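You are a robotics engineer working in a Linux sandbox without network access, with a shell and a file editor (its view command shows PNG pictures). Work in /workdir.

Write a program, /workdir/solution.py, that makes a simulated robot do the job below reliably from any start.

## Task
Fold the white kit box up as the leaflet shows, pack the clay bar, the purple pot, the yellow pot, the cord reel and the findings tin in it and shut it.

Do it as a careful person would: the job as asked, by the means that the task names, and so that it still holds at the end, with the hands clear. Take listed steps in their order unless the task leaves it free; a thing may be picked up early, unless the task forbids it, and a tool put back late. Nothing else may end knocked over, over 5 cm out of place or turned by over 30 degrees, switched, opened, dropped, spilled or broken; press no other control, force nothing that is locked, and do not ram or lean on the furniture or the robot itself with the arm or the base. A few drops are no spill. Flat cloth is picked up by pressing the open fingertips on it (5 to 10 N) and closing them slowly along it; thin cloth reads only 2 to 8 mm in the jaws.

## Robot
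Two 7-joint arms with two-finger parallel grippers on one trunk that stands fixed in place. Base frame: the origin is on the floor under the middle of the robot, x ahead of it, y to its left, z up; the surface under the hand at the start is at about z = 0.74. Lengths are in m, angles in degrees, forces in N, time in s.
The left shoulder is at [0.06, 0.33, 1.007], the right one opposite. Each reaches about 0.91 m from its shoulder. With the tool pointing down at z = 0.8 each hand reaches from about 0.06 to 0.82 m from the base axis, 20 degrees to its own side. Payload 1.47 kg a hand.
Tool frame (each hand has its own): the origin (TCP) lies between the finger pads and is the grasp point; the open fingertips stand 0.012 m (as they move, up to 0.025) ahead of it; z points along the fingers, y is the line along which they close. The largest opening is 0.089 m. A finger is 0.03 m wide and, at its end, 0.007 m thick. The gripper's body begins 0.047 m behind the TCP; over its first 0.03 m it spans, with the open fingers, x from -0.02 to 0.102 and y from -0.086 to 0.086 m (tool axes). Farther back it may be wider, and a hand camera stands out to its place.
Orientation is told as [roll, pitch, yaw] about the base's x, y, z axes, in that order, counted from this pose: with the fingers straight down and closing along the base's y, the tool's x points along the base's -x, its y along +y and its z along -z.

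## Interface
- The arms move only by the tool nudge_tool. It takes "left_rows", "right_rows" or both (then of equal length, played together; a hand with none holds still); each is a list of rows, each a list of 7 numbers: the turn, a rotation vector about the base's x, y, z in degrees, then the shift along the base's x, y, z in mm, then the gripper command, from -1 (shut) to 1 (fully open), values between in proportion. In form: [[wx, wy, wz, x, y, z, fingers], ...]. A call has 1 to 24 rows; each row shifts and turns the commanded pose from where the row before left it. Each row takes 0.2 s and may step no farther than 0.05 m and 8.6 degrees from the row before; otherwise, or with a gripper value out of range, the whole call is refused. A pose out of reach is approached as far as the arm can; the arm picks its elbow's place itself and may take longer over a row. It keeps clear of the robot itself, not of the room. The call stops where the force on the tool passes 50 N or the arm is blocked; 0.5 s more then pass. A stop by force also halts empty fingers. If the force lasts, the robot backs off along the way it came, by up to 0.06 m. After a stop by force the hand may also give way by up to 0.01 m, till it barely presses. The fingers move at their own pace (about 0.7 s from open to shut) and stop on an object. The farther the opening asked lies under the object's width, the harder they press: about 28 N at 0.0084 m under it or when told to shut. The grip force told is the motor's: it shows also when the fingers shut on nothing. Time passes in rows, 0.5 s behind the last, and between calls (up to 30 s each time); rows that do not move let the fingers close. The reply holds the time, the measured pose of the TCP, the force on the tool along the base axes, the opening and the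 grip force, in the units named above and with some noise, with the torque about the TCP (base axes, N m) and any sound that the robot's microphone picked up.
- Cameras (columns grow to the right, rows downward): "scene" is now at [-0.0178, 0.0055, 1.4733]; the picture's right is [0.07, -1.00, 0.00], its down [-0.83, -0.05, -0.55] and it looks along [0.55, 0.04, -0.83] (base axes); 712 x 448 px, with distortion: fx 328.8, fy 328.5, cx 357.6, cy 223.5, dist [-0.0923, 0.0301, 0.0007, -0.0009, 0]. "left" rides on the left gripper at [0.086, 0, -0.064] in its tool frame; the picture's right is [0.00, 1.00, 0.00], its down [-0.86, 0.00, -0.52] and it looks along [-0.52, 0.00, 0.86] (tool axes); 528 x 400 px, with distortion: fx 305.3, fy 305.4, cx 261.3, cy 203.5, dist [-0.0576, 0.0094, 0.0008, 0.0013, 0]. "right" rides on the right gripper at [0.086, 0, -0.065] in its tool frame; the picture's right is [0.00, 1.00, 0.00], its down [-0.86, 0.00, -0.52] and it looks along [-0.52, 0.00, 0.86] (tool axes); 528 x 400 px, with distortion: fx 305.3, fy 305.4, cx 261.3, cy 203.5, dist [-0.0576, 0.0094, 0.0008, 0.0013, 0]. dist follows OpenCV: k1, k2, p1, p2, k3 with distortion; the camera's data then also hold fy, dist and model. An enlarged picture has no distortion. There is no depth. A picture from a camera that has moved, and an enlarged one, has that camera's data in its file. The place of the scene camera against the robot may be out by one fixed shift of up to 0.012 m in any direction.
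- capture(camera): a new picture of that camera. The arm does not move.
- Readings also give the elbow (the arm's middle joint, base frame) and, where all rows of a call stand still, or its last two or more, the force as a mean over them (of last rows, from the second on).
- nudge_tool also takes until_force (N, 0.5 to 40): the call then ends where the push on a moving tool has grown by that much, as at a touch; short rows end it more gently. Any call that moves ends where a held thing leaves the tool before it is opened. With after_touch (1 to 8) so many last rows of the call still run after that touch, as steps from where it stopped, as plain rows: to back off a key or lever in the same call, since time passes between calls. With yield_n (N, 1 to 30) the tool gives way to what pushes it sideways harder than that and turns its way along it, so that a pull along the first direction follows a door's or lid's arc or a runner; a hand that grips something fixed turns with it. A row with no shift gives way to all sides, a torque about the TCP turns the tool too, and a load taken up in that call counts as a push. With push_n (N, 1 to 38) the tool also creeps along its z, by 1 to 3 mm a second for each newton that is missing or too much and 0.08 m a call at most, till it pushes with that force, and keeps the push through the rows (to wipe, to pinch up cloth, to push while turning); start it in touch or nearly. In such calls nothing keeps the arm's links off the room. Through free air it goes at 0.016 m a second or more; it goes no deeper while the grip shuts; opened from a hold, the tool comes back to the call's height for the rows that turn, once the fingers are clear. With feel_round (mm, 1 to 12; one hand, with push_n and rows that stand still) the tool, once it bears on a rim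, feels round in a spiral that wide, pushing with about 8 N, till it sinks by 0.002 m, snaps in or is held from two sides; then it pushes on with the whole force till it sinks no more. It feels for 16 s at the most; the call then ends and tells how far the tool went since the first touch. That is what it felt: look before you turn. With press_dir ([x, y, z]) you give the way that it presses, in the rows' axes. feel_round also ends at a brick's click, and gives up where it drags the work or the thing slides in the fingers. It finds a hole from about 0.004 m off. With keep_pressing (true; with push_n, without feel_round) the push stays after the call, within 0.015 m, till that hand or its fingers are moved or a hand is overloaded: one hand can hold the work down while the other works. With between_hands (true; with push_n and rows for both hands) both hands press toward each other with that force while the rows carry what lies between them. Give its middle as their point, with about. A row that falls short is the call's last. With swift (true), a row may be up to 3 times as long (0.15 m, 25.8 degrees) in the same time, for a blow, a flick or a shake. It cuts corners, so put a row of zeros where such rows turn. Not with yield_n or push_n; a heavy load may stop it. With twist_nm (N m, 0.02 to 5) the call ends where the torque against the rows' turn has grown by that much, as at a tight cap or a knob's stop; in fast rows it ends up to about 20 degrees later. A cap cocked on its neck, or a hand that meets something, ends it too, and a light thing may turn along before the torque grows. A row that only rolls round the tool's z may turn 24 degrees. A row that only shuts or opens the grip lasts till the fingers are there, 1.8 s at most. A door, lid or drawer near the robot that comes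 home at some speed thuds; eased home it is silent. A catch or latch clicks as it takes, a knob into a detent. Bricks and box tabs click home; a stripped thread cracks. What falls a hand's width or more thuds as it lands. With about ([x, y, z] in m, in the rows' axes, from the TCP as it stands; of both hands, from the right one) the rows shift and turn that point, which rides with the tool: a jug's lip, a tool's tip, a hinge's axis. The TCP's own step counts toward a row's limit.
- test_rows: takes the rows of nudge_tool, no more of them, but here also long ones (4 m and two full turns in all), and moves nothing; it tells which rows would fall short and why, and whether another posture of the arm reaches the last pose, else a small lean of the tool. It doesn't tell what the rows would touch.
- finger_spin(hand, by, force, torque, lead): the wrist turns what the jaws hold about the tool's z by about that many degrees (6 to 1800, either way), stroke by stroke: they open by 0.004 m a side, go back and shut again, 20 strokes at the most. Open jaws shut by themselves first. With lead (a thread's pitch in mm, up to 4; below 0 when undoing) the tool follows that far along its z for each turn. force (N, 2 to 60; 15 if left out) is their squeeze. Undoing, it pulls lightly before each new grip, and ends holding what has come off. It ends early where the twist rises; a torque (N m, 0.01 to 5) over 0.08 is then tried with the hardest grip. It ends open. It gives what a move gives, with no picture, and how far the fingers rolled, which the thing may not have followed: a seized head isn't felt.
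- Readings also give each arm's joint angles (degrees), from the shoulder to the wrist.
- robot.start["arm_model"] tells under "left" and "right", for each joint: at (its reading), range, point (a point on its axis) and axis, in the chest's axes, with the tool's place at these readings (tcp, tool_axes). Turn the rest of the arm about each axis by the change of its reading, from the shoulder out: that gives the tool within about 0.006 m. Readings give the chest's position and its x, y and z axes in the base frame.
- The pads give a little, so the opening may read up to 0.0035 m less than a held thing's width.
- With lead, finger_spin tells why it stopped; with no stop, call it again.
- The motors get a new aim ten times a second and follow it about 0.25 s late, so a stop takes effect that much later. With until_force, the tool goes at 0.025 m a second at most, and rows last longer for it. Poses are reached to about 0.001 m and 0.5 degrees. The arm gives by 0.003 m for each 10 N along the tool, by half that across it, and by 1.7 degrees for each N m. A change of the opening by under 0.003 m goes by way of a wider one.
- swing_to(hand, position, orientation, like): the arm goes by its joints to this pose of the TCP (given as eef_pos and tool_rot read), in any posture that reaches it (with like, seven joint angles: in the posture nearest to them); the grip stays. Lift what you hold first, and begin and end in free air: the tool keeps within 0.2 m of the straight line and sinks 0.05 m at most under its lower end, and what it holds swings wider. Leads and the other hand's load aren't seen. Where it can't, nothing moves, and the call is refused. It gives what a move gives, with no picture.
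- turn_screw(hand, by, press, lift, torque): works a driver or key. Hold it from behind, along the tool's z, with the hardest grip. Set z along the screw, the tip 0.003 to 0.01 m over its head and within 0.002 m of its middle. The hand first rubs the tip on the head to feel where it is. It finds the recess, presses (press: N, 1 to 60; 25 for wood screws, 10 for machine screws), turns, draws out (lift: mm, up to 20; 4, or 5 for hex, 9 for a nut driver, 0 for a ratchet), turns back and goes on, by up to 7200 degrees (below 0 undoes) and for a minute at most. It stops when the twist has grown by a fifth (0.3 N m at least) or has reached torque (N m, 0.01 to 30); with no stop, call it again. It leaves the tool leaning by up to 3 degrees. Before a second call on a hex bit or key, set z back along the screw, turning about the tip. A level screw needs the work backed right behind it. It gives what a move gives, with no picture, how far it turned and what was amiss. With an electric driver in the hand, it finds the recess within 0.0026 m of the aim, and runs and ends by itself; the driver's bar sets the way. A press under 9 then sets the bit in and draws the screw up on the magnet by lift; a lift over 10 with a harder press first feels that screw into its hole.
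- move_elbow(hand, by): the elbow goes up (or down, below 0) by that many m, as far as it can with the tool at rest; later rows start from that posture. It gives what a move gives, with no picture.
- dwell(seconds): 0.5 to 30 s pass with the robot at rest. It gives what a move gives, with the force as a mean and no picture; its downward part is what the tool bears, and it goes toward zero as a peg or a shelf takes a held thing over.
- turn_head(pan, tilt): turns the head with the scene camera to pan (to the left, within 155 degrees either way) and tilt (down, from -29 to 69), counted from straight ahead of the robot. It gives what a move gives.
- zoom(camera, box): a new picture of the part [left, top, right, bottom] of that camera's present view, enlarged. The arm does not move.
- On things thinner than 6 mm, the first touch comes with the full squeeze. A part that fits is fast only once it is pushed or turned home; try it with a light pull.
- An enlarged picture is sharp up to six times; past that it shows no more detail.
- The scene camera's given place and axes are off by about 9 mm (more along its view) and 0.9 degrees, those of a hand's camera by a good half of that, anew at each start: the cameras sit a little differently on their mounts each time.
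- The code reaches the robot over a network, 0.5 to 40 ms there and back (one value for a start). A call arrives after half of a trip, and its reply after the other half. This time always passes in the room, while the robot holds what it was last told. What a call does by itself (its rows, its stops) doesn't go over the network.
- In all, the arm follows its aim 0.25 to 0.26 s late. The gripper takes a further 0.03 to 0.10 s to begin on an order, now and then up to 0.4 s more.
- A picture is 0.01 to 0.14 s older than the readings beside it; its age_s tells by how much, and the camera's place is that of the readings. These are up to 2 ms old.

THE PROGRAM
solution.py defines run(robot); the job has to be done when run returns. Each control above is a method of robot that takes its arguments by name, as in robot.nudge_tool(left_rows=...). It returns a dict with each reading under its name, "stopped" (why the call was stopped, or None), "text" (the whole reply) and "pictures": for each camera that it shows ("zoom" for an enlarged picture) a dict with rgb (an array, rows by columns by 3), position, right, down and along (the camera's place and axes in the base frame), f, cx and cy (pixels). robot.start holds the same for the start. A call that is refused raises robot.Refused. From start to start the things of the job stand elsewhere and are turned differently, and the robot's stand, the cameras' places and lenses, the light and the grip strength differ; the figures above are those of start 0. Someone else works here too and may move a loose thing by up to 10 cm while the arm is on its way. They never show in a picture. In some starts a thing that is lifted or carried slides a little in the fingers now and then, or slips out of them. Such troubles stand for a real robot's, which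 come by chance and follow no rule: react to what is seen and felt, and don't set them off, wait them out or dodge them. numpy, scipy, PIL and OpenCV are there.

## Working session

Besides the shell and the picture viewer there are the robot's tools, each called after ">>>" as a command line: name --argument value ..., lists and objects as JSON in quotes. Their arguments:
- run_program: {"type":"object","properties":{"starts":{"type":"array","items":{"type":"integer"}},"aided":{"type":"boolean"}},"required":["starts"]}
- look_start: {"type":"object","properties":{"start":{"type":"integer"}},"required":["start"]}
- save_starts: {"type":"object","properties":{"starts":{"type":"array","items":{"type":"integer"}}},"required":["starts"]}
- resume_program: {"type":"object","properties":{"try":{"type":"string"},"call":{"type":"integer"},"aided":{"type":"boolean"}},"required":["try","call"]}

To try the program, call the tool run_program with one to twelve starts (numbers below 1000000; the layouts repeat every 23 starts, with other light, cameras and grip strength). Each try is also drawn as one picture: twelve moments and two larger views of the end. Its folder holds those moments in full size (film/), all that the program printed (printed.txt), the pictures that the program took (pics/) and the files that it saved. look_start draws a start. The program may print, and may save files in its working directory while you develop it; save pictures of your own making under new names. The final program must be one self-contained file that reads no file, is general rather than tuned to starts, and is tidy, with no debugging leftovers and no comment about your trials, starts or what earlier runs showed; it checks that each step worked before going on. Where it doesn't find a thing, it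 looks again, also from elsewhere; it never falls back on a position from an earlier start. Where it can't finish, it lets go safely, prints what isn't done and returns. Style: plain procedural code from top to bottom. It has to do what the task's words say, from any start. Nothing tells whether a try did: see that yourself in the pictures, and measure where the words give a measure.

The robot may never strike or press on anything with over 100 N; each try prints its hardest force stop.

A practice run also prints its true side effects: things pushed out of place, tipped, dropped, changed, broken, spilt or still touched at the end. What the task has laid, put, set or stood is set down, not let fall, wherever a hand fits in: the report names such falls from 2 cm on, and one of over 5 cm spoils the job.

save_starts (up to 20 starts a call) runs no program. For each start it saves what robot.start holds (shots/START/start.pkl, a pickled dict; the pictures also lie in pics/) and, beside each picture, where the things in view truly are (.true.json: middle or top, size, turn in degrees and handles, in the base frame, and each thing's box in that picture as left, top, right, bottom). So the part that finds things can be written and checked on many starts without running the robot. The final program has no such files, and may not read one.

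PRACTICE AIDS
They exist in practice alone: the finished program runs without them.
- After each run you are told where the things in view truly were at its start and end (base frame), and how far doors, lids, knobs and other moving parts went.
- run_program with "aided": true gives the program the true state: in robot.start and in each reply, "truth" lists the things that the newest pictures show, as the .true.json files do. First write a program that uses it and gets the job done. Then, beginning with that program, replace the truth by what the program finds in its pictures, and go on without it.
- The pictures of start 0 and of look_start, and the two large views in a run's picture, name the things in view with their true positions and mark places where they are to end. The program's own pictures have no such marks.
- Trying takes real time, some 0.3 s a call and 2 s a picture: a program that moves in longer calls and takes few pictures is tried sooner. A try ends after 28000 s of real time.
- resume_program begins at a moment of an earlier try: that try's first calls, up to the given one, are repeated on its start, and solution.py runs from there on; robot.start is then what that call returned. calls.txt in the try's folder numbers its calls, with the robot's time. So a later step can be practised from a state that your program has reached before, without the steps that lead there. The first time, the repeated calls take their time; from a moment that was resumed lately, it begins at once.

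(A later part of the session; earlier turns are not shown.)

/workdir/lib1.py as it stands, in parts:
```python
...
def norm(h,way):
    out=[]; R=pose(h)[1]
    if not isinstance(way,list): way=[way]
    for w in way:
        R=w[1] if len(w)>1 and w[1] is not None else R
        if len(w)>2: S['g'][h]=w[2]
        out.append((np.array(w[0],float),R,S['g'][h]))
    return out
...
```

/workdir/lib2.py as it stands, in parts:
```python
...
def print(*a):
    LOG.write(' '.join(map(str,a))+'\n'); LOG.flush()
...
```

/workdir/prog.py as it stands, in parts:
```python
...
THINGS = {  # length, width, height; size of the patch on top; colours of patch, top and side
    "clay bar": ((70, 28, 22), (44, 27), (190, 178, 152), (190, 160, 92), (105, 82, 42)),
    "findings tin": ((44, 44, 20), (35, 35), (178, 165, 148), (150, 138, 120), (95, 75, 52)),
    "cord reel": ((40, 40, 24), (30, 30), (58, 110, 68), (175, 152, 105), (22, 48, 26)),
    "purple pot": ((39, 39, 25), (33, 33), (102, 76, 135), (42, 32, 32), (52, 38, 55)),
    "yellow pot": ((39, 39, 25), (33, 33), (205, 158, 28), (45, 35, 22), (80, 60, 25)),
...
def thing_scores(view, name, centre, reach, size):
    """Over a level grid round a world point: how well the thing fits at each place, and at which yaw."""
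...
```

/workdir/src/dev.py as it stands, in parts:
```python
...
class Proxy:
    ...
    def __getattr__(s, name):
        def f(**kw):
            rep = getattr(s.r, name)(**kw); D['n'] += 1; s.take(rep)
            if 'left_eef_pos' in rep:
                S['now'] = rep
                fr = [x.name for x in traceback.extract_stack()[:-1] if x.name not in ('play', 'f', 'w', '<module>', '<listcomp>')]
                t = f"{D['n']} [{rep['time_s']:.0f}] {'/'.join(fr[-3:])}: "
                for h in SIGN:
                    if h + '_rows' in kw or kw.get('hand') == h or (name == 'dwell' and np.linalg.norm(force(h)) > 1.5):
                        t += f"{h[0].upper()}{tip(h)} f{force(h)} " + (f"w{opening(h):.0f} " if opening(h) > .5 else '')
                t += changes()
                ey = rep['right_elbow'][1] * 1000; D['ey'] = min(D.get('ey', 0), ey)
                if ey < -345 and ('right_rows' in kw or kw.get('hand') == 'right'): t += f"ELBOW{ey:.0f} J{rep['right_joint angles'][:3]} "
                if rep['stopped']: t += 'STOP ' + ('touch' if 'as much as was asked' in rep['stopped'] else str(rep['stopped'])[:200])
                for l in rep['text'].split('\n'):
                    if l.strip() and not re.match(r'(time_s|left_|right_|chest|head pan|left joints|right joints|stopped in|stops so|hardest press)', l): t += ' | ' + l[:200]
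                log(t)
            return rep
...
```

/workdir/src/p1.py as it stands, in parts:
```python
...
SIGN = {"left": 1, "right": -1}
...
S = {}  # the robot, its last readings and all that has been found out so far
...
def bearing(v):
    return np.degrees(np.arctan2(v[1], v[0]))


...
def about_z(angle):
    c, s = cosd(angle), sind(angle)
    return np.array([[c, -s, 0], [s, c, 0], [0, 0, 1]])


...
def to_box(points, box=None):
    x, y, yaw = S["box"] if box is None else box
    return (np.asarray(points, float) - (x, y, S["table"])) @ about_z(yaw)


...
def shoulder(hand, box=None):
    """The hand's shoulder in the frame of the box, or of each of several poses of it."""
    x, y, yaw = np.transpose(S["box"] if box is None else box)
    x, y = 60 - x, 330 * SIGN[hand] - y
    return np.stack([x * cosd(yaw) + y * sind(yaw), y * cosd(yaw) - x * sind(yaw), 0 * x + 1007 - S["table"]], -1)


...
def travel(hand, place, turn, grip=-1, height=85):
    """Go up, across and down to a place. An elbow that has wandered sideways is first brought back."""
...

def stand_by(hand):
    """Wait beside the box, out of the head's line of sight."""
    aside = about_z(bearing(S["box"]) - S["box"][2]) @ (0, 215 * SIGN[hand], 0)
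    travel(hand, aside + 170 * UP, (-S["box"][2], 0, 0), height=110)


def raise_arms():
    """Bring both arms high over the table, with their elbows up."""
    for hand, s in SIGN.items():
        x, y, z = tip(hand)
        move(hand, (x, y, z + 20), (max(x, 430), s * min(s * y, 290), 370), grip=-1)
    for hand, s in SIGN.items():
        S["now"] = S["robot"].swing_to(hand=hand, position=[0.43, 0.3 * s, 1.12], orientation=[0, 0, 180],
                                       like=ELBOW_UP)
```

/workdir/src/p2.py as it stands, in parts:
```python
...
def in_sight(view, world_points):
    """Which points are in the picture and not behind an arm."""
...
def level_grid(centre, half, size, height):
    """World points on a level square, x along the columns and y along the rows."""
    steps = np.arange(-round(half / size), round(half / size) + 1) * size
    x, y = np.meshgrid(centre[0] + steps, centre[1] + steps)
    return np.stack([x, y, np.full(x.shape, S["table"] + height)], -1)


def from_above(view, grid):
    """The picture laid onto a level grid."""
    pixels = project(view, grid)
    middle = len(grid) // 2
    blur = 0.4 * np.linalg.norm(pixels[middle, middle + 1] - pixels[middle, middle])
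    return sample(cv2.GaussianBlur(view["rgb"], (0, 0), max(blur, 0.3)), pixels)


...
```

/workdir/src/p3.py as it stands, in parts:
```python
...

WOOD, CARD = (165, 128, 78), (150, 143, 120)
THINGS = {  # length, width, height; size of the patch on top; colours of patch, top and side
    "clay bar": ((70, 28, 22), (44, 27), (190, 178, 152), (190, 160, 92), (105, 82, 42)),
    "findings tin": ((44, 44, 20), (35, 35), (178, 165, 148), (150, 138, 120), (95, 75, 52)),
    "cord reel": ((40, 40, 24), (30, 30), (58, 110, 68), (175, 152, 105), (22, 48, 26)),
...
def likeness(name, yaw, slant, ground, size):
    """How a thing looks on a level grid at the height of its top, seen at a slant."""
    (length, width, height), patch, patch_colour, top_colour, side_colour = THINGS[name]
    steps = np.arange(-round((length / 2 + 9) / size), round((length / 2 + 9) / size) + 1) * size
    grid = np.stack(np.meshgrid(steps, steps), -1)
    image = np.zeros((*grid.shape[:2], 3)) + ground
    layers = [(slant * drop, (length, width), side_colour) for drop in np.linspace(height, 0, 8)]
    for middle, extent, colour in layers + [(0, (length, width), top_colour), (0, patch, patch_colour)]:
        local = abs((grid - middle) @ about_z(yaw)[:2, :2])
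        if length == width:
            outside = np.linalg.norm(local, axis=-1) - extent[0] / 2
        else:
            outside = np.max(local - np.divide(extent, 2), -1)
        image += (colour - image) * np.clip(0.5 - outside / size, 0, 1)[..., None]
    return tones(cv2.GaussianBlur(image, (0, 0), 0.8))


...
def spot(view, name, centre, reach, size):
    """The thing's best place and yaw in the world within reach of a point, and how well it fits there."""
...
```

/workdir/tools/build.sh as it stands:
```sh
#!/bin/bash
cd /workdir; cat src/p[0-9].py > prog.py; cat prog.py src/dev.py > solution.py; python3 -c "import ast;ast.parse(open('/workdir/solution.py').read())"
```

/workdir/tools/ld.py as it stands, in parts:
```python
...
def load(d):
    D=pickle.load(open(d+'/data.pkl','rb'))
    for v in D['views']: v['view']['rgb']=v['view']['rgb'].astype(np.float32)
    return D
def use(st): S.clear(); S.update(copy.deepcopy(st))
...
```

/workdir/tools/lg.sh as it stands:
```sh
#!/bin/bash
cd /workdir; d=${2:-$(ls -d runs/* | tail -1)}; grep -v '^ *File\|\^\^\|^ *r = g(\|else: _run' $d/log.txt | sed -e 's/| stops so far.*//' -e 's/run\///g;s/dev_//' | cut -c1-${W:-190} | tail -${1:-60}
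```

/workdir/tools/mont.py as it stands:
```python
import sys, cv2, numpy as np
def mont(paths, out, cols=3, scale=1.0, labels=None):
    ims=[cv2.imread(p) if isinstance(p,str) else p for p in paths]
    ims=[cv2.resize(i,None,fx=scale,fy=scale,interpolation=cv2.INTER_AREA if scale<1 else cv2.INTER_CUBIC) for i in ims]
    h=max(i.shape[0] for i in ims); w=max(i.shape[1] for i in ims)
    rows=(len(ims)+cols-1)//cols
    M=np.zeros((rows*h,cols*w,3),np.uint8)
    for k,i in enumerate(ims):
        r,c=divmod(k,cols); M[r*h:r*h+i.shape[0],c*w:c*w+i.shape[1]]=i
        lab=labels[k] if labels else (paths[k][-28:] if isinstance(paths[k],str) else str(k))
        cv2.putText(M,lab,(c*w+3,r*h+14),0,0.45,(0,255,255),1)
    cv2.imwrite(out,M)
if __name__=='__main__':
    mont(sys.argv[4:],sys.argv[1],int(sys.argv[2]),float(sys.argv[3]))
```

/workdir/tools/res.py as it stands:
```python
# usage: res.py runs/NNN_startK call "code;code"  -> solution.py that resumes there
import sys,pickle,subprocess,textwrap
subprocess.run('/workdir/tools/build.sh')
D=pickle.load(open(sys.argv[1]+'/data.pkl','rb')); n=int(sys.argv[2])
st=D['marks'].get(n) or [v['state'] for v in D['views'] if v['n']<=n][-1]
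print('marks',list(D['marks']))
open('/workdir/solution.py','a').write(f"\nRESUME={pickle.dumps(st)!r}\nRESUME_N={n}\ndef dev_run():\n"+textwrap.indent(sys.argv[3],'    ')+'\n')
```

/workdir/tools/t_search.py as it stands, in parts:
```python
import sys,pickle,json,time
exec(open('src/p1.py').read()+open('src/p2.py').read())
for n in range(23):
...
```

```bash
cd /workdir && cat tools/ld.py; ls runs/061_start1 runs/061_start1/pics | head -40
```

```text
import sys,pickle,json,time,glob,copy
sys.path.insert(0,'/workdir/tools')
from mont import mont
exec(open('/workdir/prog.py').read())
np.set_printoptions(precision=1, suppress=True, linewidth=200)
TN = {'left side':'left side','right side':'right side','left front ear':'left front ear','right front ear':'right front ear','left back ear':'left back ear','right back ear':'right back ear','front wall':'front','wall top':'rim','inner wall':'inner','back wall':'back','lid':'lid','lid flap':'flap','left lid wing':'left wing','right lid wing':'right wing'}
def load(d):
    D=pickle.load(open(d+'/data.pkl','rb'))
    for v in D['views']: v['view']['rgb']=v['view']['rgb'].astype(np.float32)
    return D
def use(st): S.clear(); S.update(copy.deepcopy(st))
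def overlay(v,box=None,names=None,k=1.5,folds=None):
    box=S['box'] if box is None else box
    im=cv2.resize(v['rgb'].astype(np.uint8)[:,:,::-1],None,fx=k,fy=k,interpolation=cv2.INTER_CUBIC)
    m=card_edges(v,names or PANELS,box,folds or S['folds'])
    for p in project(v,to_world(m[:,0],box)): cv2.circle(im,tuple((((p+.5)*k-.5)*16).astype(int).tolist()),12,(0,0,255),-1,cv2.LINE_AA,4)
    return im
def tbox(T):
    b=T['white kit box']; return np.array([b['centre'][0]*1000,b['centre'][1]*1000,wrapped(b['yaw']+90)])
runs/061_start1:
calls.txt
data.pkl
film
film.png
log.txt
pics
printed.txt
solution.py

runs/061_start1/pics:
321_zoom.json
321_zoom.png
322_zoom.json
322_zoom.png
323_zoom.json
323_zoom.png
328_right.json
328_right.png
343_zoom.json
343_zoom.png
344_zoom.json
344_zoom.png
345_zoom.json
345_zoom.png
350_right.json
350_right.png
364_zoom.json
364_zoom.png
```

```bash
cd /workdir && python3 -c "
import cv2,numpy as np
a=[cv2.imread('runs/061_start1/pics/'+n+'.png') for n in ['343_zoom','364_zoom','344_zoom','350_right']]
a=[cv2.resize(x,(712,448)) for x in a]
cv2.imwrite('view/a.png',np.vstack([np.hstack(a[:2]),np.hstack(a[2:])]))"
```

```text
(no output)
```

View /workdir/view/a.png

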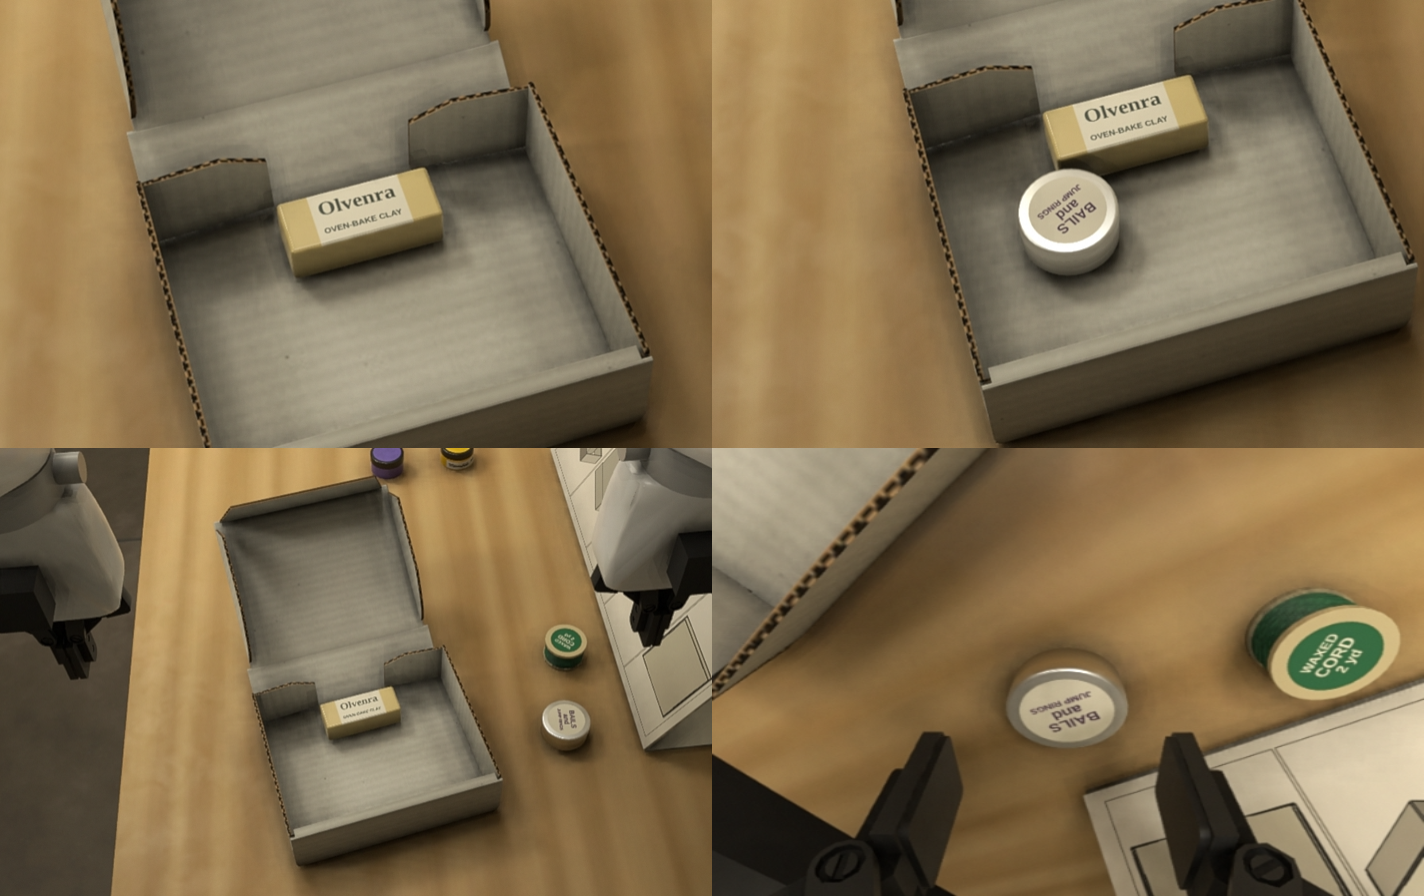

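```bash
cd /workdir && cat > tools/t_tin.py <<'E'
exec(open('/workdir/tools/ld.py').read())
D=load('runs/061_start1'); v=D['views'][-1]; use(v['state']); view=v['view']
c=np.array(v['truth']['findings tin']['centre'])*1000
g=level_grid(c,45,0.5,23); im=from_above(view,g)
r=np.linalg.norm(g[...,:2]-c[:2],axis=-1)
for a,b in((0,14),(15,17),(18,21),(24,27),(28,31),(36,44)): print(a,b,np.median(im[(r>a)&(r<b)],0),im[(r>a)&(r<b)].std(0))
ims=[im]
for card,side in (((150,143,120),(95,75,52)),((120,115,95),(95,75,52)),((120,115,95),(85,80,68)),((110,105,88),(85,80,68))):
  for top in ((150,138,120),(190,185,168)):
    CARD=card; t=list(THINGS['findings tin']); t[4]=side; t[3]=top; THINGS['findings tin']=tuple(t)
    gr,sc,_=thing_scores(view,'findings tin',c,14,2); print(card,side,top,sc.max().round(2),gr[np.unravel_index(sc.argmax(),sc.shape)]-c)
cv2.imwrite('view/a.png',cv2.resize(im[::-1,:,::-1].astype(np.uint8),None,fx=3,fy=3))
E
python3 tools/t_tin.py; cat tools/t_items.py; ls shots | wc -l
```

```text
0 14 [196.4 184.2 154. ] [28.4 29.3 22.3]
15 17 [200.1 188.3 157.7] [ 9.5 10.8 13.6]
18 21 [247.2 242.5 219.3] [33.  36.3 44. ]
24 27 [96.3 90.5 75.2] [27.1 26.6 25.2]
28 31 [89.1 83.3 69.1] [34.9 31.7 25.3]
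36 44 [111.1 104.6  88. ] [41.3 38.4 32.1]
(150, 143, 120) (95, 75, 52) (150, 138, 120) 0.37 [-8.   0.  10.1]
(150, 143, 120) (95, 75, 52) (190, 185, 168) 0.45 [-6.   0.  10.1]
(120, 115, 95) (95, 75, 52) (150, 138, 120) 0.49 [-6.   0.  10.1]
(120, 115, 95) (95, 75, 52) (190, 185, 168) 0.57 [-4.   2.  10.1]
(120, 115, 95) (85, 80, 68) (150, 138, 120) 0.65 [-4.   2.  10.1]
(120, 115, 95) (85, 80, 68) (190, 185, 168) 0.74 [-4.   2.  10.1]
(110, 105, 88) (85, 80, 68) (150, 138, 120) 0.7 [-4.   2.  10.1]
(110, 105, 88) (85, 80, 68) (190, 185, 168) 0.76 [-2.   2.  10.1]
exec(open('/workdir/tools/ld.py').read())
for n in range(23):
    T={}
    for cam in ('left','right','scene'):
        T.update({t['name']:t for t in json.load(open(f'shots/{n}/pics/000_{cam}.true.json'))['things']})
    S.update(table=740,box=np.zeros(3))
    s=f"{n:2d} box{tbox(T).round().astype(int)} "
    for k in THINGS:
        p=np.array([*np.array(T[k]['centre'][:2])*1000,6])
        h=min(SIGN,key=lambda h:stretch(h,p,(0,0,0)))
        l=np.linalg.norm(within_reach(h,p,(0,0,0))[1:])
        s+=f"{k[:3]}({p[0]:.0f},{p[1]:.0f}){h[0]}{l:.0f} "+(f"y{(T[k]['yaw']-bearing(p-shoulder(h))+90)%180-90:.0f} " if k=='clay bar' else '')
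    print(s)
23
```

```bash
cd /workdir && python3 - <<'E'
import re
s=open('src/p3.py').read()
s=s.replace("WOOD, CARD = (165, 128, 78), (150, 143, 120)","WOOD, CARD = (165, 128, 78), (115, 110, 92)")
s=s.replace('colours of patch, top and side\n','colours of patch, top and side (None: a mirror)\n')
s=s.replace('(178, 165, 148), (150, 138, 120), (95, 75, 52))','(178, 165, 148), (150, 138, 120), None)')
s=s.replace("""    layers = [(slant * drop, (length, width), side_colour) for drop in np.linspace(height, 0, 8)]
""","""    side_colour = side_colour or np.multiply(ground, 0.6)
    layers = [(slant * drop, (length, width), side_colour) for drop in np.linspace(height, 0, 8)]
""")
open('src/p3.py','w').write(s)
E
tools/build.sh; ls runs/*/data.pkl | wc -l; ls tools; cat > tools/t_tin.py <<'E'
exec(open('/workdir/tools/ld.py').read())
tops=((150,138,120),(170,162,145),(195,188,170))
for d in sorted(glob.glob('runs/0[3-6]*/data.pkl')):
    try: D=load(d[:-9])
    except Exception as e: continue
    k=0
    for v in D['views']:
        if 'findings tin' not in v['truth'] or 'mount' not in v['state'] or not np.any(v['state']['mount']['scene']): continue
        use(v['state']); view=v['view']; c=np.array(v['truth']['findings tin']['centre'])*1000
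        if not in_sight(view,c[None]+np.array([[25,0,0],[-25,0,0],[0,25,0],[0,-25,0]])).all() or view['focus'][0]<600 and view['camera']=='scene': continue
        k+=1
        if k>1 and '061' not in d: continue
        s=f"{d[5:-9]} {v['n']} {view['camera']} "
        for top in tops:
            t=list(THINGS['findings tin']); t[3]=top; THINGS['findings tin']=tuple(t)
            p,sc=spot(view,'findings tin',c,14,2); s+=f"{sc:.2f} {(p-c)[:2]} "
        print(s)
E
python3 tools/t_tin.py
```

```text
21
build.sh
cam.py
last.sh
lay.py
lay2.py
ld.py
lg.sh
mont.py
res.py
side.py
sm.sh
t_items.py
t_plan.py
t_search.py
t_tin.py
046_start9 35 scene 0.87 [0. 0.] 0.88 [0. 0.] 0.88 [0. 0.] 
049_start1 40 scene 0.86 [0. 0.] 0.87 [0. 0.] 0.88 [0. 0.] 
049_start9 37 scene 0.87 [-2. -2.] 0.87 [-2. -2.] 0.87 [-2. -2.] 
050_start1 40 scene 0.86 [-2.  0.] 0.87 [-2.  0.] 0.88 [-2.  0.] 
050_start17 39 scene 0.85 [0. 0.] 0.85 [0. 0.] 0.84 [0. 0.] 
059_start1 190 scene 0.84 [-2.  0.] 0.86 [-2.  0.] 0.87 [-2.  0.] 
060_start1 204 scene 0.83 [-2.  0.] 0.85 [-2.  0.] 0.87 [-2.  0.] 
061_start1 274 scene 0.86 [-2.  0.] 0.87 [-2.  0.] 0.88 [-2.  0.] 
061_start1 295 scene 0.86 [-2.  0.] 0.87 [-2.  0.] 0.88 [-2.  0.] 
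061_start1 296 scene 0.86 [-2.  0.] 0.87 [-2.  0.] 0.88 [-2.  0.] 
061_start1 314 scene 0.66 [-4.  0.] 0.72 [-4.  0.] 0.74 [-4.  2.] 
```

```bash
cd /workdir && sed -i 's/(178, 165, 148), (150, 138, 120), None)/(178, 165, 148), (190, 183, 165), None)/' src/p3.py && tail -3 runs/061_start1/calls.txt | cut -c1-150 && python3 tools/res.py runs/061_start1 314 "see_thing('findings tin', to_world((13,36,0)),14); S['packed'].add('findings tin')
for name in list(THINGS)[2:]: pack(name)
shut_lid()"
```

```text
312 655.2 s nudge_tool
313 657.9 s nudge_tool
314 658.0 s zoom
marks [273, 294]
```

>>> resume_program --try "061_start1" --call 314 --aided true

```text
start 1: the program ran to its end; ended at 726 s after 43 calls; force stops 0; side effects: none; picture: runs/062_start1/film.png
truly, at the start (base frame, m): white kit box middle [0.452, 0.022, 0.741], turned -93.0 degrees; clay bar middle [0.616, -0.189, 0.751], turned 156.0 degrees; white kit box inside top [0.453, 0.022, 0.743], turned -93.0 degrees; purple pot middle [0.814, -0.069, 0.752], turned 102.0 degrees; yellow pot middle [0.819, -0.151, 0.752], turned -52.0 degrees; cord reel middle [0.519, -0.214, 0.752], turned 44.0 degrees; findings tin middle [0.431, -0.196, 0.75], turned 174.0 degrees; white kit box left side middle [0.457, 0.136, 0.741], turned to 0.0 degrees (shut 90.0, open 0.0); white kit box left front ear middle [0.355, 0.141, 0.741], turned to -0.0 degrees (shut 90.0, open 0.0); white kit box left back ear middle [0.558, 0.13, 0.741], turned to 0.0 degrees (shut 90.0, open 0.0); white kit box front wall middle [0.35, 0.027, 0.741], turned to -0.0 degrees (shut 90.0, open 0.0); white kit box back wall middle [0.553, 0.017, 0.741], turned to -0.0 degrees (shut 90.0, open 0.0); white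 kit box wall top middle [0.323, 0.029, 0.741], turned to -0.0 degrees (shut 90.0, open 0.0); white kit box inner wall middle [0.295, 0.03, 0.741], turned to 0.0 degrees (shut 90.0, open 0.0); white kit box right side middle [0.446, -0.091, 0.741], turned to 0.0 degrees (shut 90.0, open 0.0); leaflet middle [0.61, -0.359, 0.873], turned -180.0 degrees
truly, at the end (base frame, m): white kit box middle [0.416, -0.018, 0.741], turned -79.0 degrees; clay bar middle [0.464, -0.01, 0.754], turned -79.0 degrees; white kit box inside top [0.418, -0.018, 0.743], turned -79.0 degrees; purple pot middle [0.375, 0.012, 0.755], turned 102.0 degrees; yellow pot middle [0.819, -0.151, 0.752], turned -52.0 degrees; cord reel middle [0.434, -0.052, 0.755], turned -28.0 degrees; findings tin middle [0.418, 0.018, 0.753], turned 127.0 degrees; white kit box right side middle [0.433, -0.106, 0.766], turned to 89.0 degrees (shut 90.0, open 0.0); white kit box left lid wing middle [0.565, 0.096, 0.827], turned to 95.2 degrees (shut 90.0, open 0.0); white kit box left side middle [0.399, 0.069, 0.766], turned to 89.0 degrees (shut 90.0, open 0.0); white kit box wall top middle [0.344, -0.033, 0.791], turned to 87.1 degrees (shut 90.0, open 0.0); white kit box left back ear middle [0.477, 0.057, 0.766], turned to 87.1 degrees (shut 90.0, open 0.0); white kit box right back ear middle [0.502, -0.065, 0.766], turned to 86.0 degrees (shut 90.0, open 0.0); white kit box inner wall middle [0.348, -0.032, 0.767], turned to 92.0 degrees (shut 90.0, open 0.0); white kit box front wall middle [0.341, -0.033, 0.766], turned to 89.4 degrees (shut 90.0, open 0.0); white kit box right lid wing middle [0.597, -0.068, 0.827], turned to 90.6 degrees (shut 90.0, open 0.0)
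truly, parts that move: white kit box left side turns from 90 (shut) to 0 (open) degrees: 0 at the start, 0 to 89 on the way, 89 at the end; white kit box left front ear turns from 90 (shut) to 0 (open) degrees: -0 at the start, -0 to 89.6 on the way, 89.6 at the end; white kit box left back ear turns from 90 (shut) to 0 (open) degrees: 0 at the start, 0 to 87.1 on the way, 87.1 at the end; white kit box front wall turns from 90 (shut) to 0 (open) degrees: -0 at the start, -0 to 89.4 on the way, 89.4 at the end; white kit box back wall turns from 90 (shut) to 0 (open) degrees: -0 at the start, -0 to 34.8 on the way, 34.8 at the end; white kit box wall top turns from 90 (shut) to 0 (open) degrees: -0 at the start, -0 to 87.1 on the way, 87.1 at the end; white kit box inner wall turns from 90 (shut) to 0 (open) degrees: 0 at the start, 0 to 92 on the way, 92 at the end; white kit box right side turns from 90 (shut) to 0 (open) degrees: 0 at the start, 0 to 89 on the way, 89 at the end
```

```bash
cd /workdir && tools/lg.sh 130
```

```text
 spot findings tin 0.74
 spot findings tin 0.69
>> pack cord reel at call 315
 fit_box 0.72 err[-0.7 -0.4 0.3]
 spot cord reel 0.89
 spot cord reel 0.86
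 find_thing cord reel err[-1.1 -0.6 0. ]
318 [664] stand_by/travel/move: L[51.6 208.5 169.9] f[0.4 0.7 0.3] LW95 LS89 RS89 LB87 WT87 RB86 IW92 FW89 
319 [664] pick_up/travel/move: R[-54.6 -209.5 179.7] f[0.3 0.3 -0.2] ELBOW-353 J[18.9, -20.5, -3.1] 
320 [668] pick_up/travel/move: R[63.9 -212.2 55. ] f[-0.4 0.3 0.2] w56 RW91 BW35 
321 [670] pack/pick_up/pause: 
 spot cord reel 0.82
 spot cord reel 0.79
323 [670] pack/pick_up/move: R[62.9 -210.6 37.2] f[-0.6 -0.4 -0.4] w56 
324 [673] pack/pick_up/shift: R[61.7 -211. 7.6] f[0.6 0.2 -0.2] w56 
325 [674] pack/pick_up/shift: R[61.8 -211. 5.1] f[-0.1 0.4 -0.1] w40 
326 [675] pack/pick_up/shift: R[61.9 -211.1 41.2] f[0.3 -0.7 -0.8] w40 
327 [678] set_down/carry/move: R[6.8 -34.5 69. ] f[-0.7 -0.2 -0.6] w40 
328 [680] pack/set_down/move: R[6.5 -36.4 47.4] f[0.5 -0.8 -0.5] w40 
329 [684] pack/set_down/shift: R[5.5 -36.9 8.3] f[-0.6 0.1 0.5] w40 STOP touch
330 [685] pack/set_down/shift: R[13.5 -36.6 8.2] f[-0.9 -0.7 0.8] w40 
331 [686] pack/set_down/shift: R[13.3 -36.5 9.3] f[0.1 0.2 -0.5] w49 
332 [687] pack/set_down/shift: R[12.3 -37.5 80.3] f[-0.5 -0.7 0.1] w49 
333 [688] stand_by/travel/move: R[11.1 -37.4 110.4] f[-0.3 0.3 -0.4] w49 
334 [689] pack/stand_by/travel: R[10.6 -37.2 109.7] f[-0. -0.2 0. ] w49 
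335 [691] stand_by/travel/move: R[-54.4 -208.5 169.2] f[0. 0.6 0.8] 
 spot cord reel 0.79
 spot cord reel 0.78
>> pack purple pot at call 336
 fit_box 0.70 err[-1.5 -0.7 0.3]
 spot purple pot 0.90
 spot purple pot 0.88
 find_thing purple pot err[-2.9 0.6 0. ]
339 [694] stand_by/travel/move: L[52.2 208.4 169.9] f[0.7 0.1 0. ] off[2 0 0 0] 
340 [694] pick_up/travel/move: R[-51.5 -207.8 180.3] f[-0.2 -1.1 -0.6] 
341 [699] pick_up/travel/move: R[387.4 -127.4 62.4] f[-0.5 0.2 1.4] w55 FL88 
342 [700] pack/pick_up/pause: 
 spot purple pot 0.89
 spot purple pot 0.87
344 [700] pack/pick_up/move: R[384.6 -127.1 43.8] f[0.3 -0.7 0.2] w55 
345 [703] pack/pick_up/shift: R[386.4 -127.4 14.3] f[-0.5 0.3 0.3] w55 
346 [704] pack/pick_up/shift: R[386.5 -127.1 11.9] f[-0.5 0.3 -0.7] w39 
347 [705] pack/pick_up/shift: R[385.8 -125.9 47.6] f[0.2 0.8 -0.6] w39 
348 [711] set_down/carry/move: R[71.1 -4.3 75.3] f[0.1 -1. 0.1] w39 
349 [712] set_down/carry/move: R[-34.4 33.8 74.9] f[0. -1. -0.9] w39 
350 [713] pack/set_down/move: R[-35.9 37.2 53.9] f[0.5 0.3 -0.5] w39 
351 [718] pack/set_down/shift: R[-34.9 37.2 14.8] f[0.5 -0.1 0.1] w39 STOP touch
352 [718] pack/set_down/shift: R[-28.7 37.4 14.9] f[-1. 0.8 0.3] w39 
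353 [719] pack/set_down/shift: R[-29.1 37.4 15.9] f[-0.5 0.4 0.2] w48 
354 [721] pack/set_down/shift: R[-29.9 37.6 86.3] f[-0.5 -0. -0.9] w48 
355 [722] stand_by/travel/move: R[-29.3 37.6 110. ] f[0.8 0. 0.5] w48 
356 [723] pack/stand_by/travel: R[-29.2 37.7 109.3] f[1. 0.2 -0.9] w48 
357 [726] stand_by/travel/move: R[-51.4 -170.7 156.6] f[0.5 0.3 -1.1] ELBOW-368 J[34.8, -20.2, -12.2] STOP stopped in row 10 (right hand): the arm was blocked (forearm on something outside);

 for name in list(THINGS)[2:]: pack(name)
 stand_by(hand)
 travel(hand, aside + 170 * UP, (-S["box"][2], 0, 0), height=110)
 move(hand, above, above, (*across, *turn), across, place, grip=grip)
 return play({hand: rows}, **options)
 raise RuntimeError(reply["stopped"])
RuntimeError: stopped in row 10 (right hand): the arm was blocked (forearm on something outside); the commanded pose is now the measured one

END real 60 elbow -368.20000000000005
```

```bash
cd /workdir && python3 - <<'E'
s=open('src/p1.py').read()
old=s[s.index("def stand_by(hand):"):s.index("def raise_arms")]
new='''def stand_by(hand):
    """Wait beside the box, out of the head's line of sight and so far out that the elbow stays over the shoulder."""
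    place = S["box"][:2] + about_z(bearing(S["box"]))[:2, 1] * 215 * SIGN[hand]
    while hand == "right" and np.linalg.norm(place - (60, -330)) < 430:
        place *= 1.02
    travel(hand, to_box((*place, S["table"] + 170)), (-S["box"][2], 0, 0), height=110)


'''
s=s.replace(old,new)
open('src/p1.py','w').write(s)
s=open('src/dev.py').read()
s=s.replace("""                if rep['stopped']: t +=""","""                elif 'JOINTS' in globals() and ('right_rows' in kw or kw.get('hand') == 'right'): t += f"e{ey:.0f} J{rep['right_joint angles'][:3]} "
                if rep['stopped']: t +=""")
open('src/dev.py','w').write(s)
E
python3 tools/res.py runs/062_start1 336 "global JOINTS; JOINTS=1
for name in list(THINGS)[3:]: pack(name)
shut_lid()"
```

```text
marks [315, 336]
```

>>> resume_program --try "062_start1" --call 336 --aided true

```text
start 1: the program ran to its end; ended at 822 s after 68 calls; force stops 0; side effects: none; picture: runs/063_start1/film.png
truly, at the start (base frame, m): white kit box middle [0.452, 0.022, 0.741], turned -93.0 degrees; clay bar middle [0.616, -0.189, 0.751], turned 156.0 degrees; white kit box inside top [0.453, 0.022, 0.743], turned -93.0 degrees; purple pot middle [0.814, -0.069, 0.752], turned 102.0 degrees; yellow pot middle [0.819, -0.151, 0.752], turned -52.0 degrees; cord reel middle [0.519, -0.214, 0.752], turned 44.0 degrees; findings tin middle [0.431, -0.196, 0.75], turned 174.0 degrees; white kit box left side middle [0.457, 0.136, 0.741], turned to 0.0 degrees (shut 90.0, open 0.0); white kit box left front ear middle [0.355, 0.141, 0.741], turned to -0.0 degrees (shut 90.0, open 0.0); white kit box left back ear middle [0.558, 0.13, 0.741], turned to 0.0 degrees (shut 90.0, open 0.0); white kit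 box front wall middle [0.35, 0.027, 0.741], turned to -0.0 degrees (shut 90.0, open 0.0); white kit box back wall middle [0.553, 0.017, 0.741], turned to -0.0 degrees (shut 90.0, open 0.0); white kit box wall top middle [0.323, 0.029, 0.741], turned to -0.0 degrees (shut 90.0, open 0.0); white kit box inner wall middle [0.295, 0.03, 0.741], turned to 0.0 degrees (shut 90.0, open 0.0); white kit box right side middle [0.446, -0.091, 0.741], turned to 0.0 degrees (shut 90.0, open 0.0); leaflet middle [0.61, -0.359, 0.873], turned -180.0 degrees
truly, at the end (base frame, m): white kit box middle [0.419, -0.017, 0.741], turned -79.0 degrees; clay bar middle [0.467, -0.009, 0.754], turned -80.0 degrees; white kit box inside top [0.421, -0.016, 0.743], turned -79.0 degrees; findings tin middle [0.422, 0.02, 0.753], turned 127.0 degrees; leaflet middle [0.61, -0.359, 0.873], turned -180.0 degrees; white kit box left lid wing middle [0.407, 0.065, 0.782], turned to 94.5 degrees (shut 90.0, open 0.0); white kit box left side middle [0.403, 0.071, 0.766], turned to 89.7 degrees (shut 90.0, open 0.0); white kit box left back ear middle [0.48, 0.057, 0.766], turned to 89.4 degrees (shut 90.0, open 0.0); white kit box right lid wing middle [0.437, -0.099, 0.782], turned to 90.6 degrees (shut 90.0, open 0.0); white kit box lid middle [0.427, -0.015, 0.8], turned to 85.2 degrees (shut 90.0, open 0.0); white kit box right side middle [0.436, -0.104, 0.766], turned to 89.7 degrees (shut 90.0, open 0.0); white kit box back wall middle [0.496, -0.002, 0.766], turned to 86.8 degrees (shut 90.0, open 0.0); white kit box lid flap middle [0.356, -0.029, 0.79], turned to 91.6 degrees (shut 90.0, open 0.0); white kit box right back ear middle [0.503, -0.064, 0.766], turned to 89.4 degrees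 (shut 90.0, open 0.0); white kit box wall top middle [0.347, -0.03, 0.791], turned to 86.7 degrees (shut 90.0, open 0.0); white kit box inner wall middle [0.351, -0.03, 0.767], turned to 92.4 degrees (shut 90.0, open 0.0)
truly, parts that move: white kit box left side turns from 90 (shut) to 0 (open) degrees: 0 at the start, 0 to 89.7 on the way, 89.7 at the end; white kit box left front ear turns from 90 (shut) to 0 (open) degrees: -0 at the start, -0 to 89.6 on the way, 89.6 at the end; white kit box left back ear turns from 90 (shut) to 0 (open) degrees: 0 at the start, 0 to 89.5 on the way, 89.4 at the end; white kit box front wall turns from 90 (shut) to 0 (open) degrees: -0 at the start, -0 to 89.4 on the way, 89.4 at the end; white kit box back wall turns from 90 (shut) to 0 (open) degrees: -0 at the start, -0 to 90.5 on the way, 86.8 at the end; white kit box wall top turns from 90 (shut) to 0 (open) degrees: -0 at the start, -0 to 87.1 on the way, 86.7 at the end; white kit box inner wall turns from 90 (shut) to 0 (open) degrees: 0 at the start, 0 to 92.4 on the way, 92.4 at the end; white kit box right side turns from 90 (shut) to 0 (open) degrees: 0 at the start, 0 to 89.7 on the way, 89.7 at the end
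```

```bash
cd /workdir && tools/lg.sh 130
```

```text
>> pack purple pot at call 336
 fit_box 0.68 err[-1.5 -0.5 0.3]
 spot purple pot 0.90
 spot purple pot 0.88
 find_thing purple pot err[-2.9 0.6 0. ]
339 [694] stand_by/travel/move: L[52. 208.5 169.7] f[0.6 -0.7 0.4] LW95 LS89 RS89 LB87 WT87 RB86 IW92 FW89 off[2 0 0 0] 
340 [694] pick_up/travel/move: R[-51.1 -208.1 180.1] f[0.1 0.4 -0.2] e-338 J[11.5, -20.2, 3.9] 
341 [699] pick_up/travel/move: R[386.2 -127.5 62.2] f[-0.1 0.3 0.3] w55 FL88 RW91 BW35 e-238 J[17.8, 59.7, 3.3] 
342 [700] pack/pick_up/pause: 
 spot purple pot 0.89
 spot purple pot 0.87
344 [701] pack/pick_up/move: R[385. -126.7 43.7] f[0.3 0.3 -0.6] w55 e-240 J[18.1, 63.8, 3.5] 
345 [703] pack/pick_up/shift: R[386.5 -126.9 14.2] f[-0.4 -1.1 -0.1] w55 e-236 J[18.2, 67.4, 3.2] 
346 [704] pack/pick_up/shift: R[387.7 -126.8 12.2] f[-0.1 0.5 0.4] w39 e-236 J[18.2, 67.4, 3.2] 
347 [706] pack/pick_up/shift: R[386.2 -126.3 47.4] f[0.3 -0.7 -0.5] w39 e-236 J[18.1, 63.3, 3.5] 
348 [711] set_down/carry/move: R[79.3 -7.5 91.7] f[-0.8 -0.3 -0.7] w39 e-266 J[36.2, 11.1, 1.0] 
349 [713] set_down/carry/move: R[-34.7 34.5 75.6] f[0.3 -0.9 -0.5] w39 e-283 J[46.2, 2.3, 2.9] 
350 [714] pack/set_down/move: R[-35.6 37.1 54.2] f[-0.5 0.1 0.4] w39 e-270 J[46.5, 6.2, 2.0] 
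351 [718] pack/set_down/shift: R[-34.8 36.7 15.5] f[-1. -0.7 1.1] w39 e-244 J[48.0, 13.4, -1.1] STOP touch
352 [719] pack/set_down/shift: R[-28.8 37.2 15.5] f[-0. 0.3 -0.2] w39 e-241 J[47.6, 14.1, -1.1] 
353 [720] pack/set_down/shift: R[-29.1 37. 16.4] f[0.5 -0.5 -0.8] w48 e-241 J[47.6, 14.1, -1.1] 
354 [722] pack/set_down/shift: R[-30.5 37.1 86.7] f[-0. 0.3 -0.2] w48 e-284 J[44.9, 1.6, 4.5] 
355 [722] stand_by/travel/move: R[-29.8 36.4 110.3] f[-0.1 -0.1 0. ] w48 e-295 J[45.0, -2.1, 5.1] 
356 [724] pack/stand_by/travel: R[-30.1 36.6 110.2] f[0.4 0. -0.2] w48 e-296 J[27.4, -2.3, 22.8] 
357 [727] stand_by/travel/move: R[25.9 -276.3 168.3] f[0.3 -0.5 -0.5] e-333 J[15.5, -4.1, -9.4] 
 spot purple pot 0.69
 spot purple pot 0.66
>> pack yellow pot at call 358
 fit_box 0.73 err[-0.7 -0.4 0.3]
 spot yellow pot 0.94
 spot yellow pot 0.91
 find_thing yellow pot err[-1.7 0.6 0. ]
361 [729] stand_by/travel/move: L[52.2 208.3 170. ] f[0.6 0.3 0.5] 
362 [730] pick_up/travel/move: R[24.1 -275.5 180.4] f[0.6 -0.5 0.6] e-329 J[15.5, -5.0, -9.2] 
363 [733] pick_up/travel/move: R[374.2 -210.2 63.6] f[0.1 0.1 0.3] w55 e-262 J[15.6, 56.3, -3.6] 
364 [734] pack/pick_up/pause: 
 spot yellow pot 0.93
 spot yellow pot 0.93
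366 [735] pack/pick_up/move: R[373.6 -208. 43.6] f[-0.6 0.2 -0.1] w55 e-258 J[15.7, 58.2, -3.5] 
367 [738] pack/pick_up/shift: R[375.4 -208.1 13.1] f[-0.5 0.3 -0.6] w55 e-255 J[15.6, 61.8, -3.4] 
368 [739] pack/pick_up/shift: R[376.4 -208.1 10.8] f[-0.8 0.2 0.5] w38 e-255 J[15.6, 61.8, -3.4] 
369 [740] pack/pick_up/shift: R[375.9 -207.8 45.8] f[0.1 0.4 0.6] w38 e-257 J[15.7, 58.0, -3.5] 
370 [746] set_down/carry/move: R[-8.5 -66.9 76.7] f[-0.1 -0.3 0.3] w38 e-316 J[55.8, -3.1, -23.6] 
371 [746] set_down/carry/move: R[-35.2 -36.1 76.5] f[-0.2 1.4 -0.1] w38 e-319 J[58.0, -4.7, -19.2] 
372 [747] pack/set_down/move: R[-35.5 -35.1 53.5] f[0.3 -0.3 0.3] w38 e-299 J[56.6, 0.2, -19.0] 
373 [752] pack/set_down/shift: R[-36.5 -36.8 13.6] f[-0.4 -0.5 0.7] w38 e-263 J[56.7, 9.3, -21.4] STOP touch
374 [753] pack/set_down/shift: R[-29.4 -36.6 13.7] f[-0.5 -0.6 0.1] w38 e-259 J[56.1, 10.1, -21.2] 
375 [754] pack/set_down/shift: R[-29.8 -36.6 14.7] f[0.2 -0.1 -0.6] w48 e-259 J[56.2, 10.1, -21.3] 
376 [756] pack/set_down/shift: R[-29.5 -37.1 87. ] f[0.8 0.3 -0.3] w48 e-319 J[55.4, -5.7, -16.6] 
377 [756] stand_by/travel/move: R[-29.4 -35.9 111. ] f[-0.1 -0.3 -0.5] w48 e-342 J[56.7, -10.0, -16.4] 
378 [758] pack/stand_by/travel: R[-28.9 -35.5 110.8] f[-0.3 -0.5 0.4] w48 e-322 J[30.0, -9.9, 11.0] 
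379 [760] stand_by/travel/move: R[25.4 -275.8 170.7] f[-0.1 -0.6 0.2] e-336 J[25.2, -4.4, -18.8] 
 spot yellow pot 0.79
 spot yellow pot 0.77
>> shut_lid at call 380
 fit_box 0.68 err[-1.6 -0.5 0.3]
382 [766] shut_lid/travel/move: L[-110.1 -1.5 109.4] f[0.2 0.1 0.5] 
383 [767] shut_lid/travel/move: L[-110.5 -2.2 39.3] f[-0.4 0.1 0.3] 
384 [770] shut_lid/shift: L[-90.5 -0.9 38.1] f[1.2 0.1 0.6] off[4 0 0 0] STOP touch
385 [771] shut_lid/travel/move: R[25.5 -276.9 199.7] f[-0.7 -0.6 0.4] e-340 J[25.0, -6.6, -18.4] 
386 [772] shut_lid/travel: R[25.7 -276.7 200.2] f[-0.3 -0.5 0.6] e-326 J[4.2, -6.2, 1.7] 
387 [777] shut_lid/travel/move: R[259.8 -0.9 96.8] f[-0.4 -0.3 -0.1] e-244 J[16.1, 49.0, 18.4] 
388 [782] shut_lid/move: R[88.6 0.6 165.4] f[0.4 -0.7 -0.5] LID7 off[2 0 0 0] e-291 J[9.5, 11.6, 25.2] 
389 [787] shut_lid/move: R[-11.4 0.8 86.6] f[0.8 -0.7 0. ] LID71 BW90 e-292 J[11.2, 3.1, 28.3] 
390 [788] shut_lid/shift: L[-102.8 -0.2 38.2] f[-0. -0.1 0.5] 
391 [790] shut_lid/move: R[46.3 -1.5 69.1] f[-0.5 0.5 2.7] BW88 RB90 LB90 e-285 J[11.2, 14.4, 24.9] 
392 [792] shut_lid/move: L[-85. -0.8 63.5] f[0.8 -0.2 0.1] 
393 [793] shut_lid/shift: L[-75.1 -0.9 64.4] f[-0.8 -0.5 0.8] FL100 
394 [795] shut_lid: L[-77.2 -0.8 58. ] f[-0. 0.3 1. ] R[45.1 -1.7 63.4] f[-0.4 0.2 3.7] FL94 LID80 e-282 J[11.4, 15.0, 24.7] 
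395 [796] shut_lid/shift: L[-102.8 0.6 67.7] f[0.5 0.6 -0.3] 
396 [798] shut_lid/shift: R[45.2 -1.4 53. ] f[-5.7 -1.4 13.5] LID95 FL88 e-282 J[12.0, 16.5, 24.2] 
397 [804] stand_by/travel/move: L[45. 199.3 167.2] f[-0.2 0.4 -1.1] off[4 1 0 0] 
398 [805] stand_by/travel/move: L[52.4 208.1 170.3] f[-0.2 -0.6 -0.8] 
399 [816] shut_lid/pause: R[47.2 -0.6 53.1] f[-1.2 -0.5 13.1] 
400 [817] shut_lid/shift: R[44.9 -1.8 61.5] f[0.2 0.1 -0.7] LID85 FL92 e-282 J[11.2, 15.2, 24.9] 
401 [818] shut_lid/shift: R[65.3 -1.4 181.6] f[0.7 0.1 0.4] e-292 J[9.1, 6.0, 25.7] 
402 [822] stand_by/travel/move: R[27.4 -274.5 169.7] f[0.5 0.1 -0.3] e-325 J[-5.3, -3.9, 11.3] 
 fit_box 0.51 err[-1.6 -0.8 -0.4]
 search_box 0.24 [442.4 -10.5 11.3]
 search_box 0.36 [442.4 -12.5 11.3]
 fit_box 0.47 err[24.3 4.4 -0.4]
 measure_fold lid 84 true 85.2
Traceback (most recent call last):
RuntimeError: the lid stands at 84 degrees

END real 119 elbow -341.7
```

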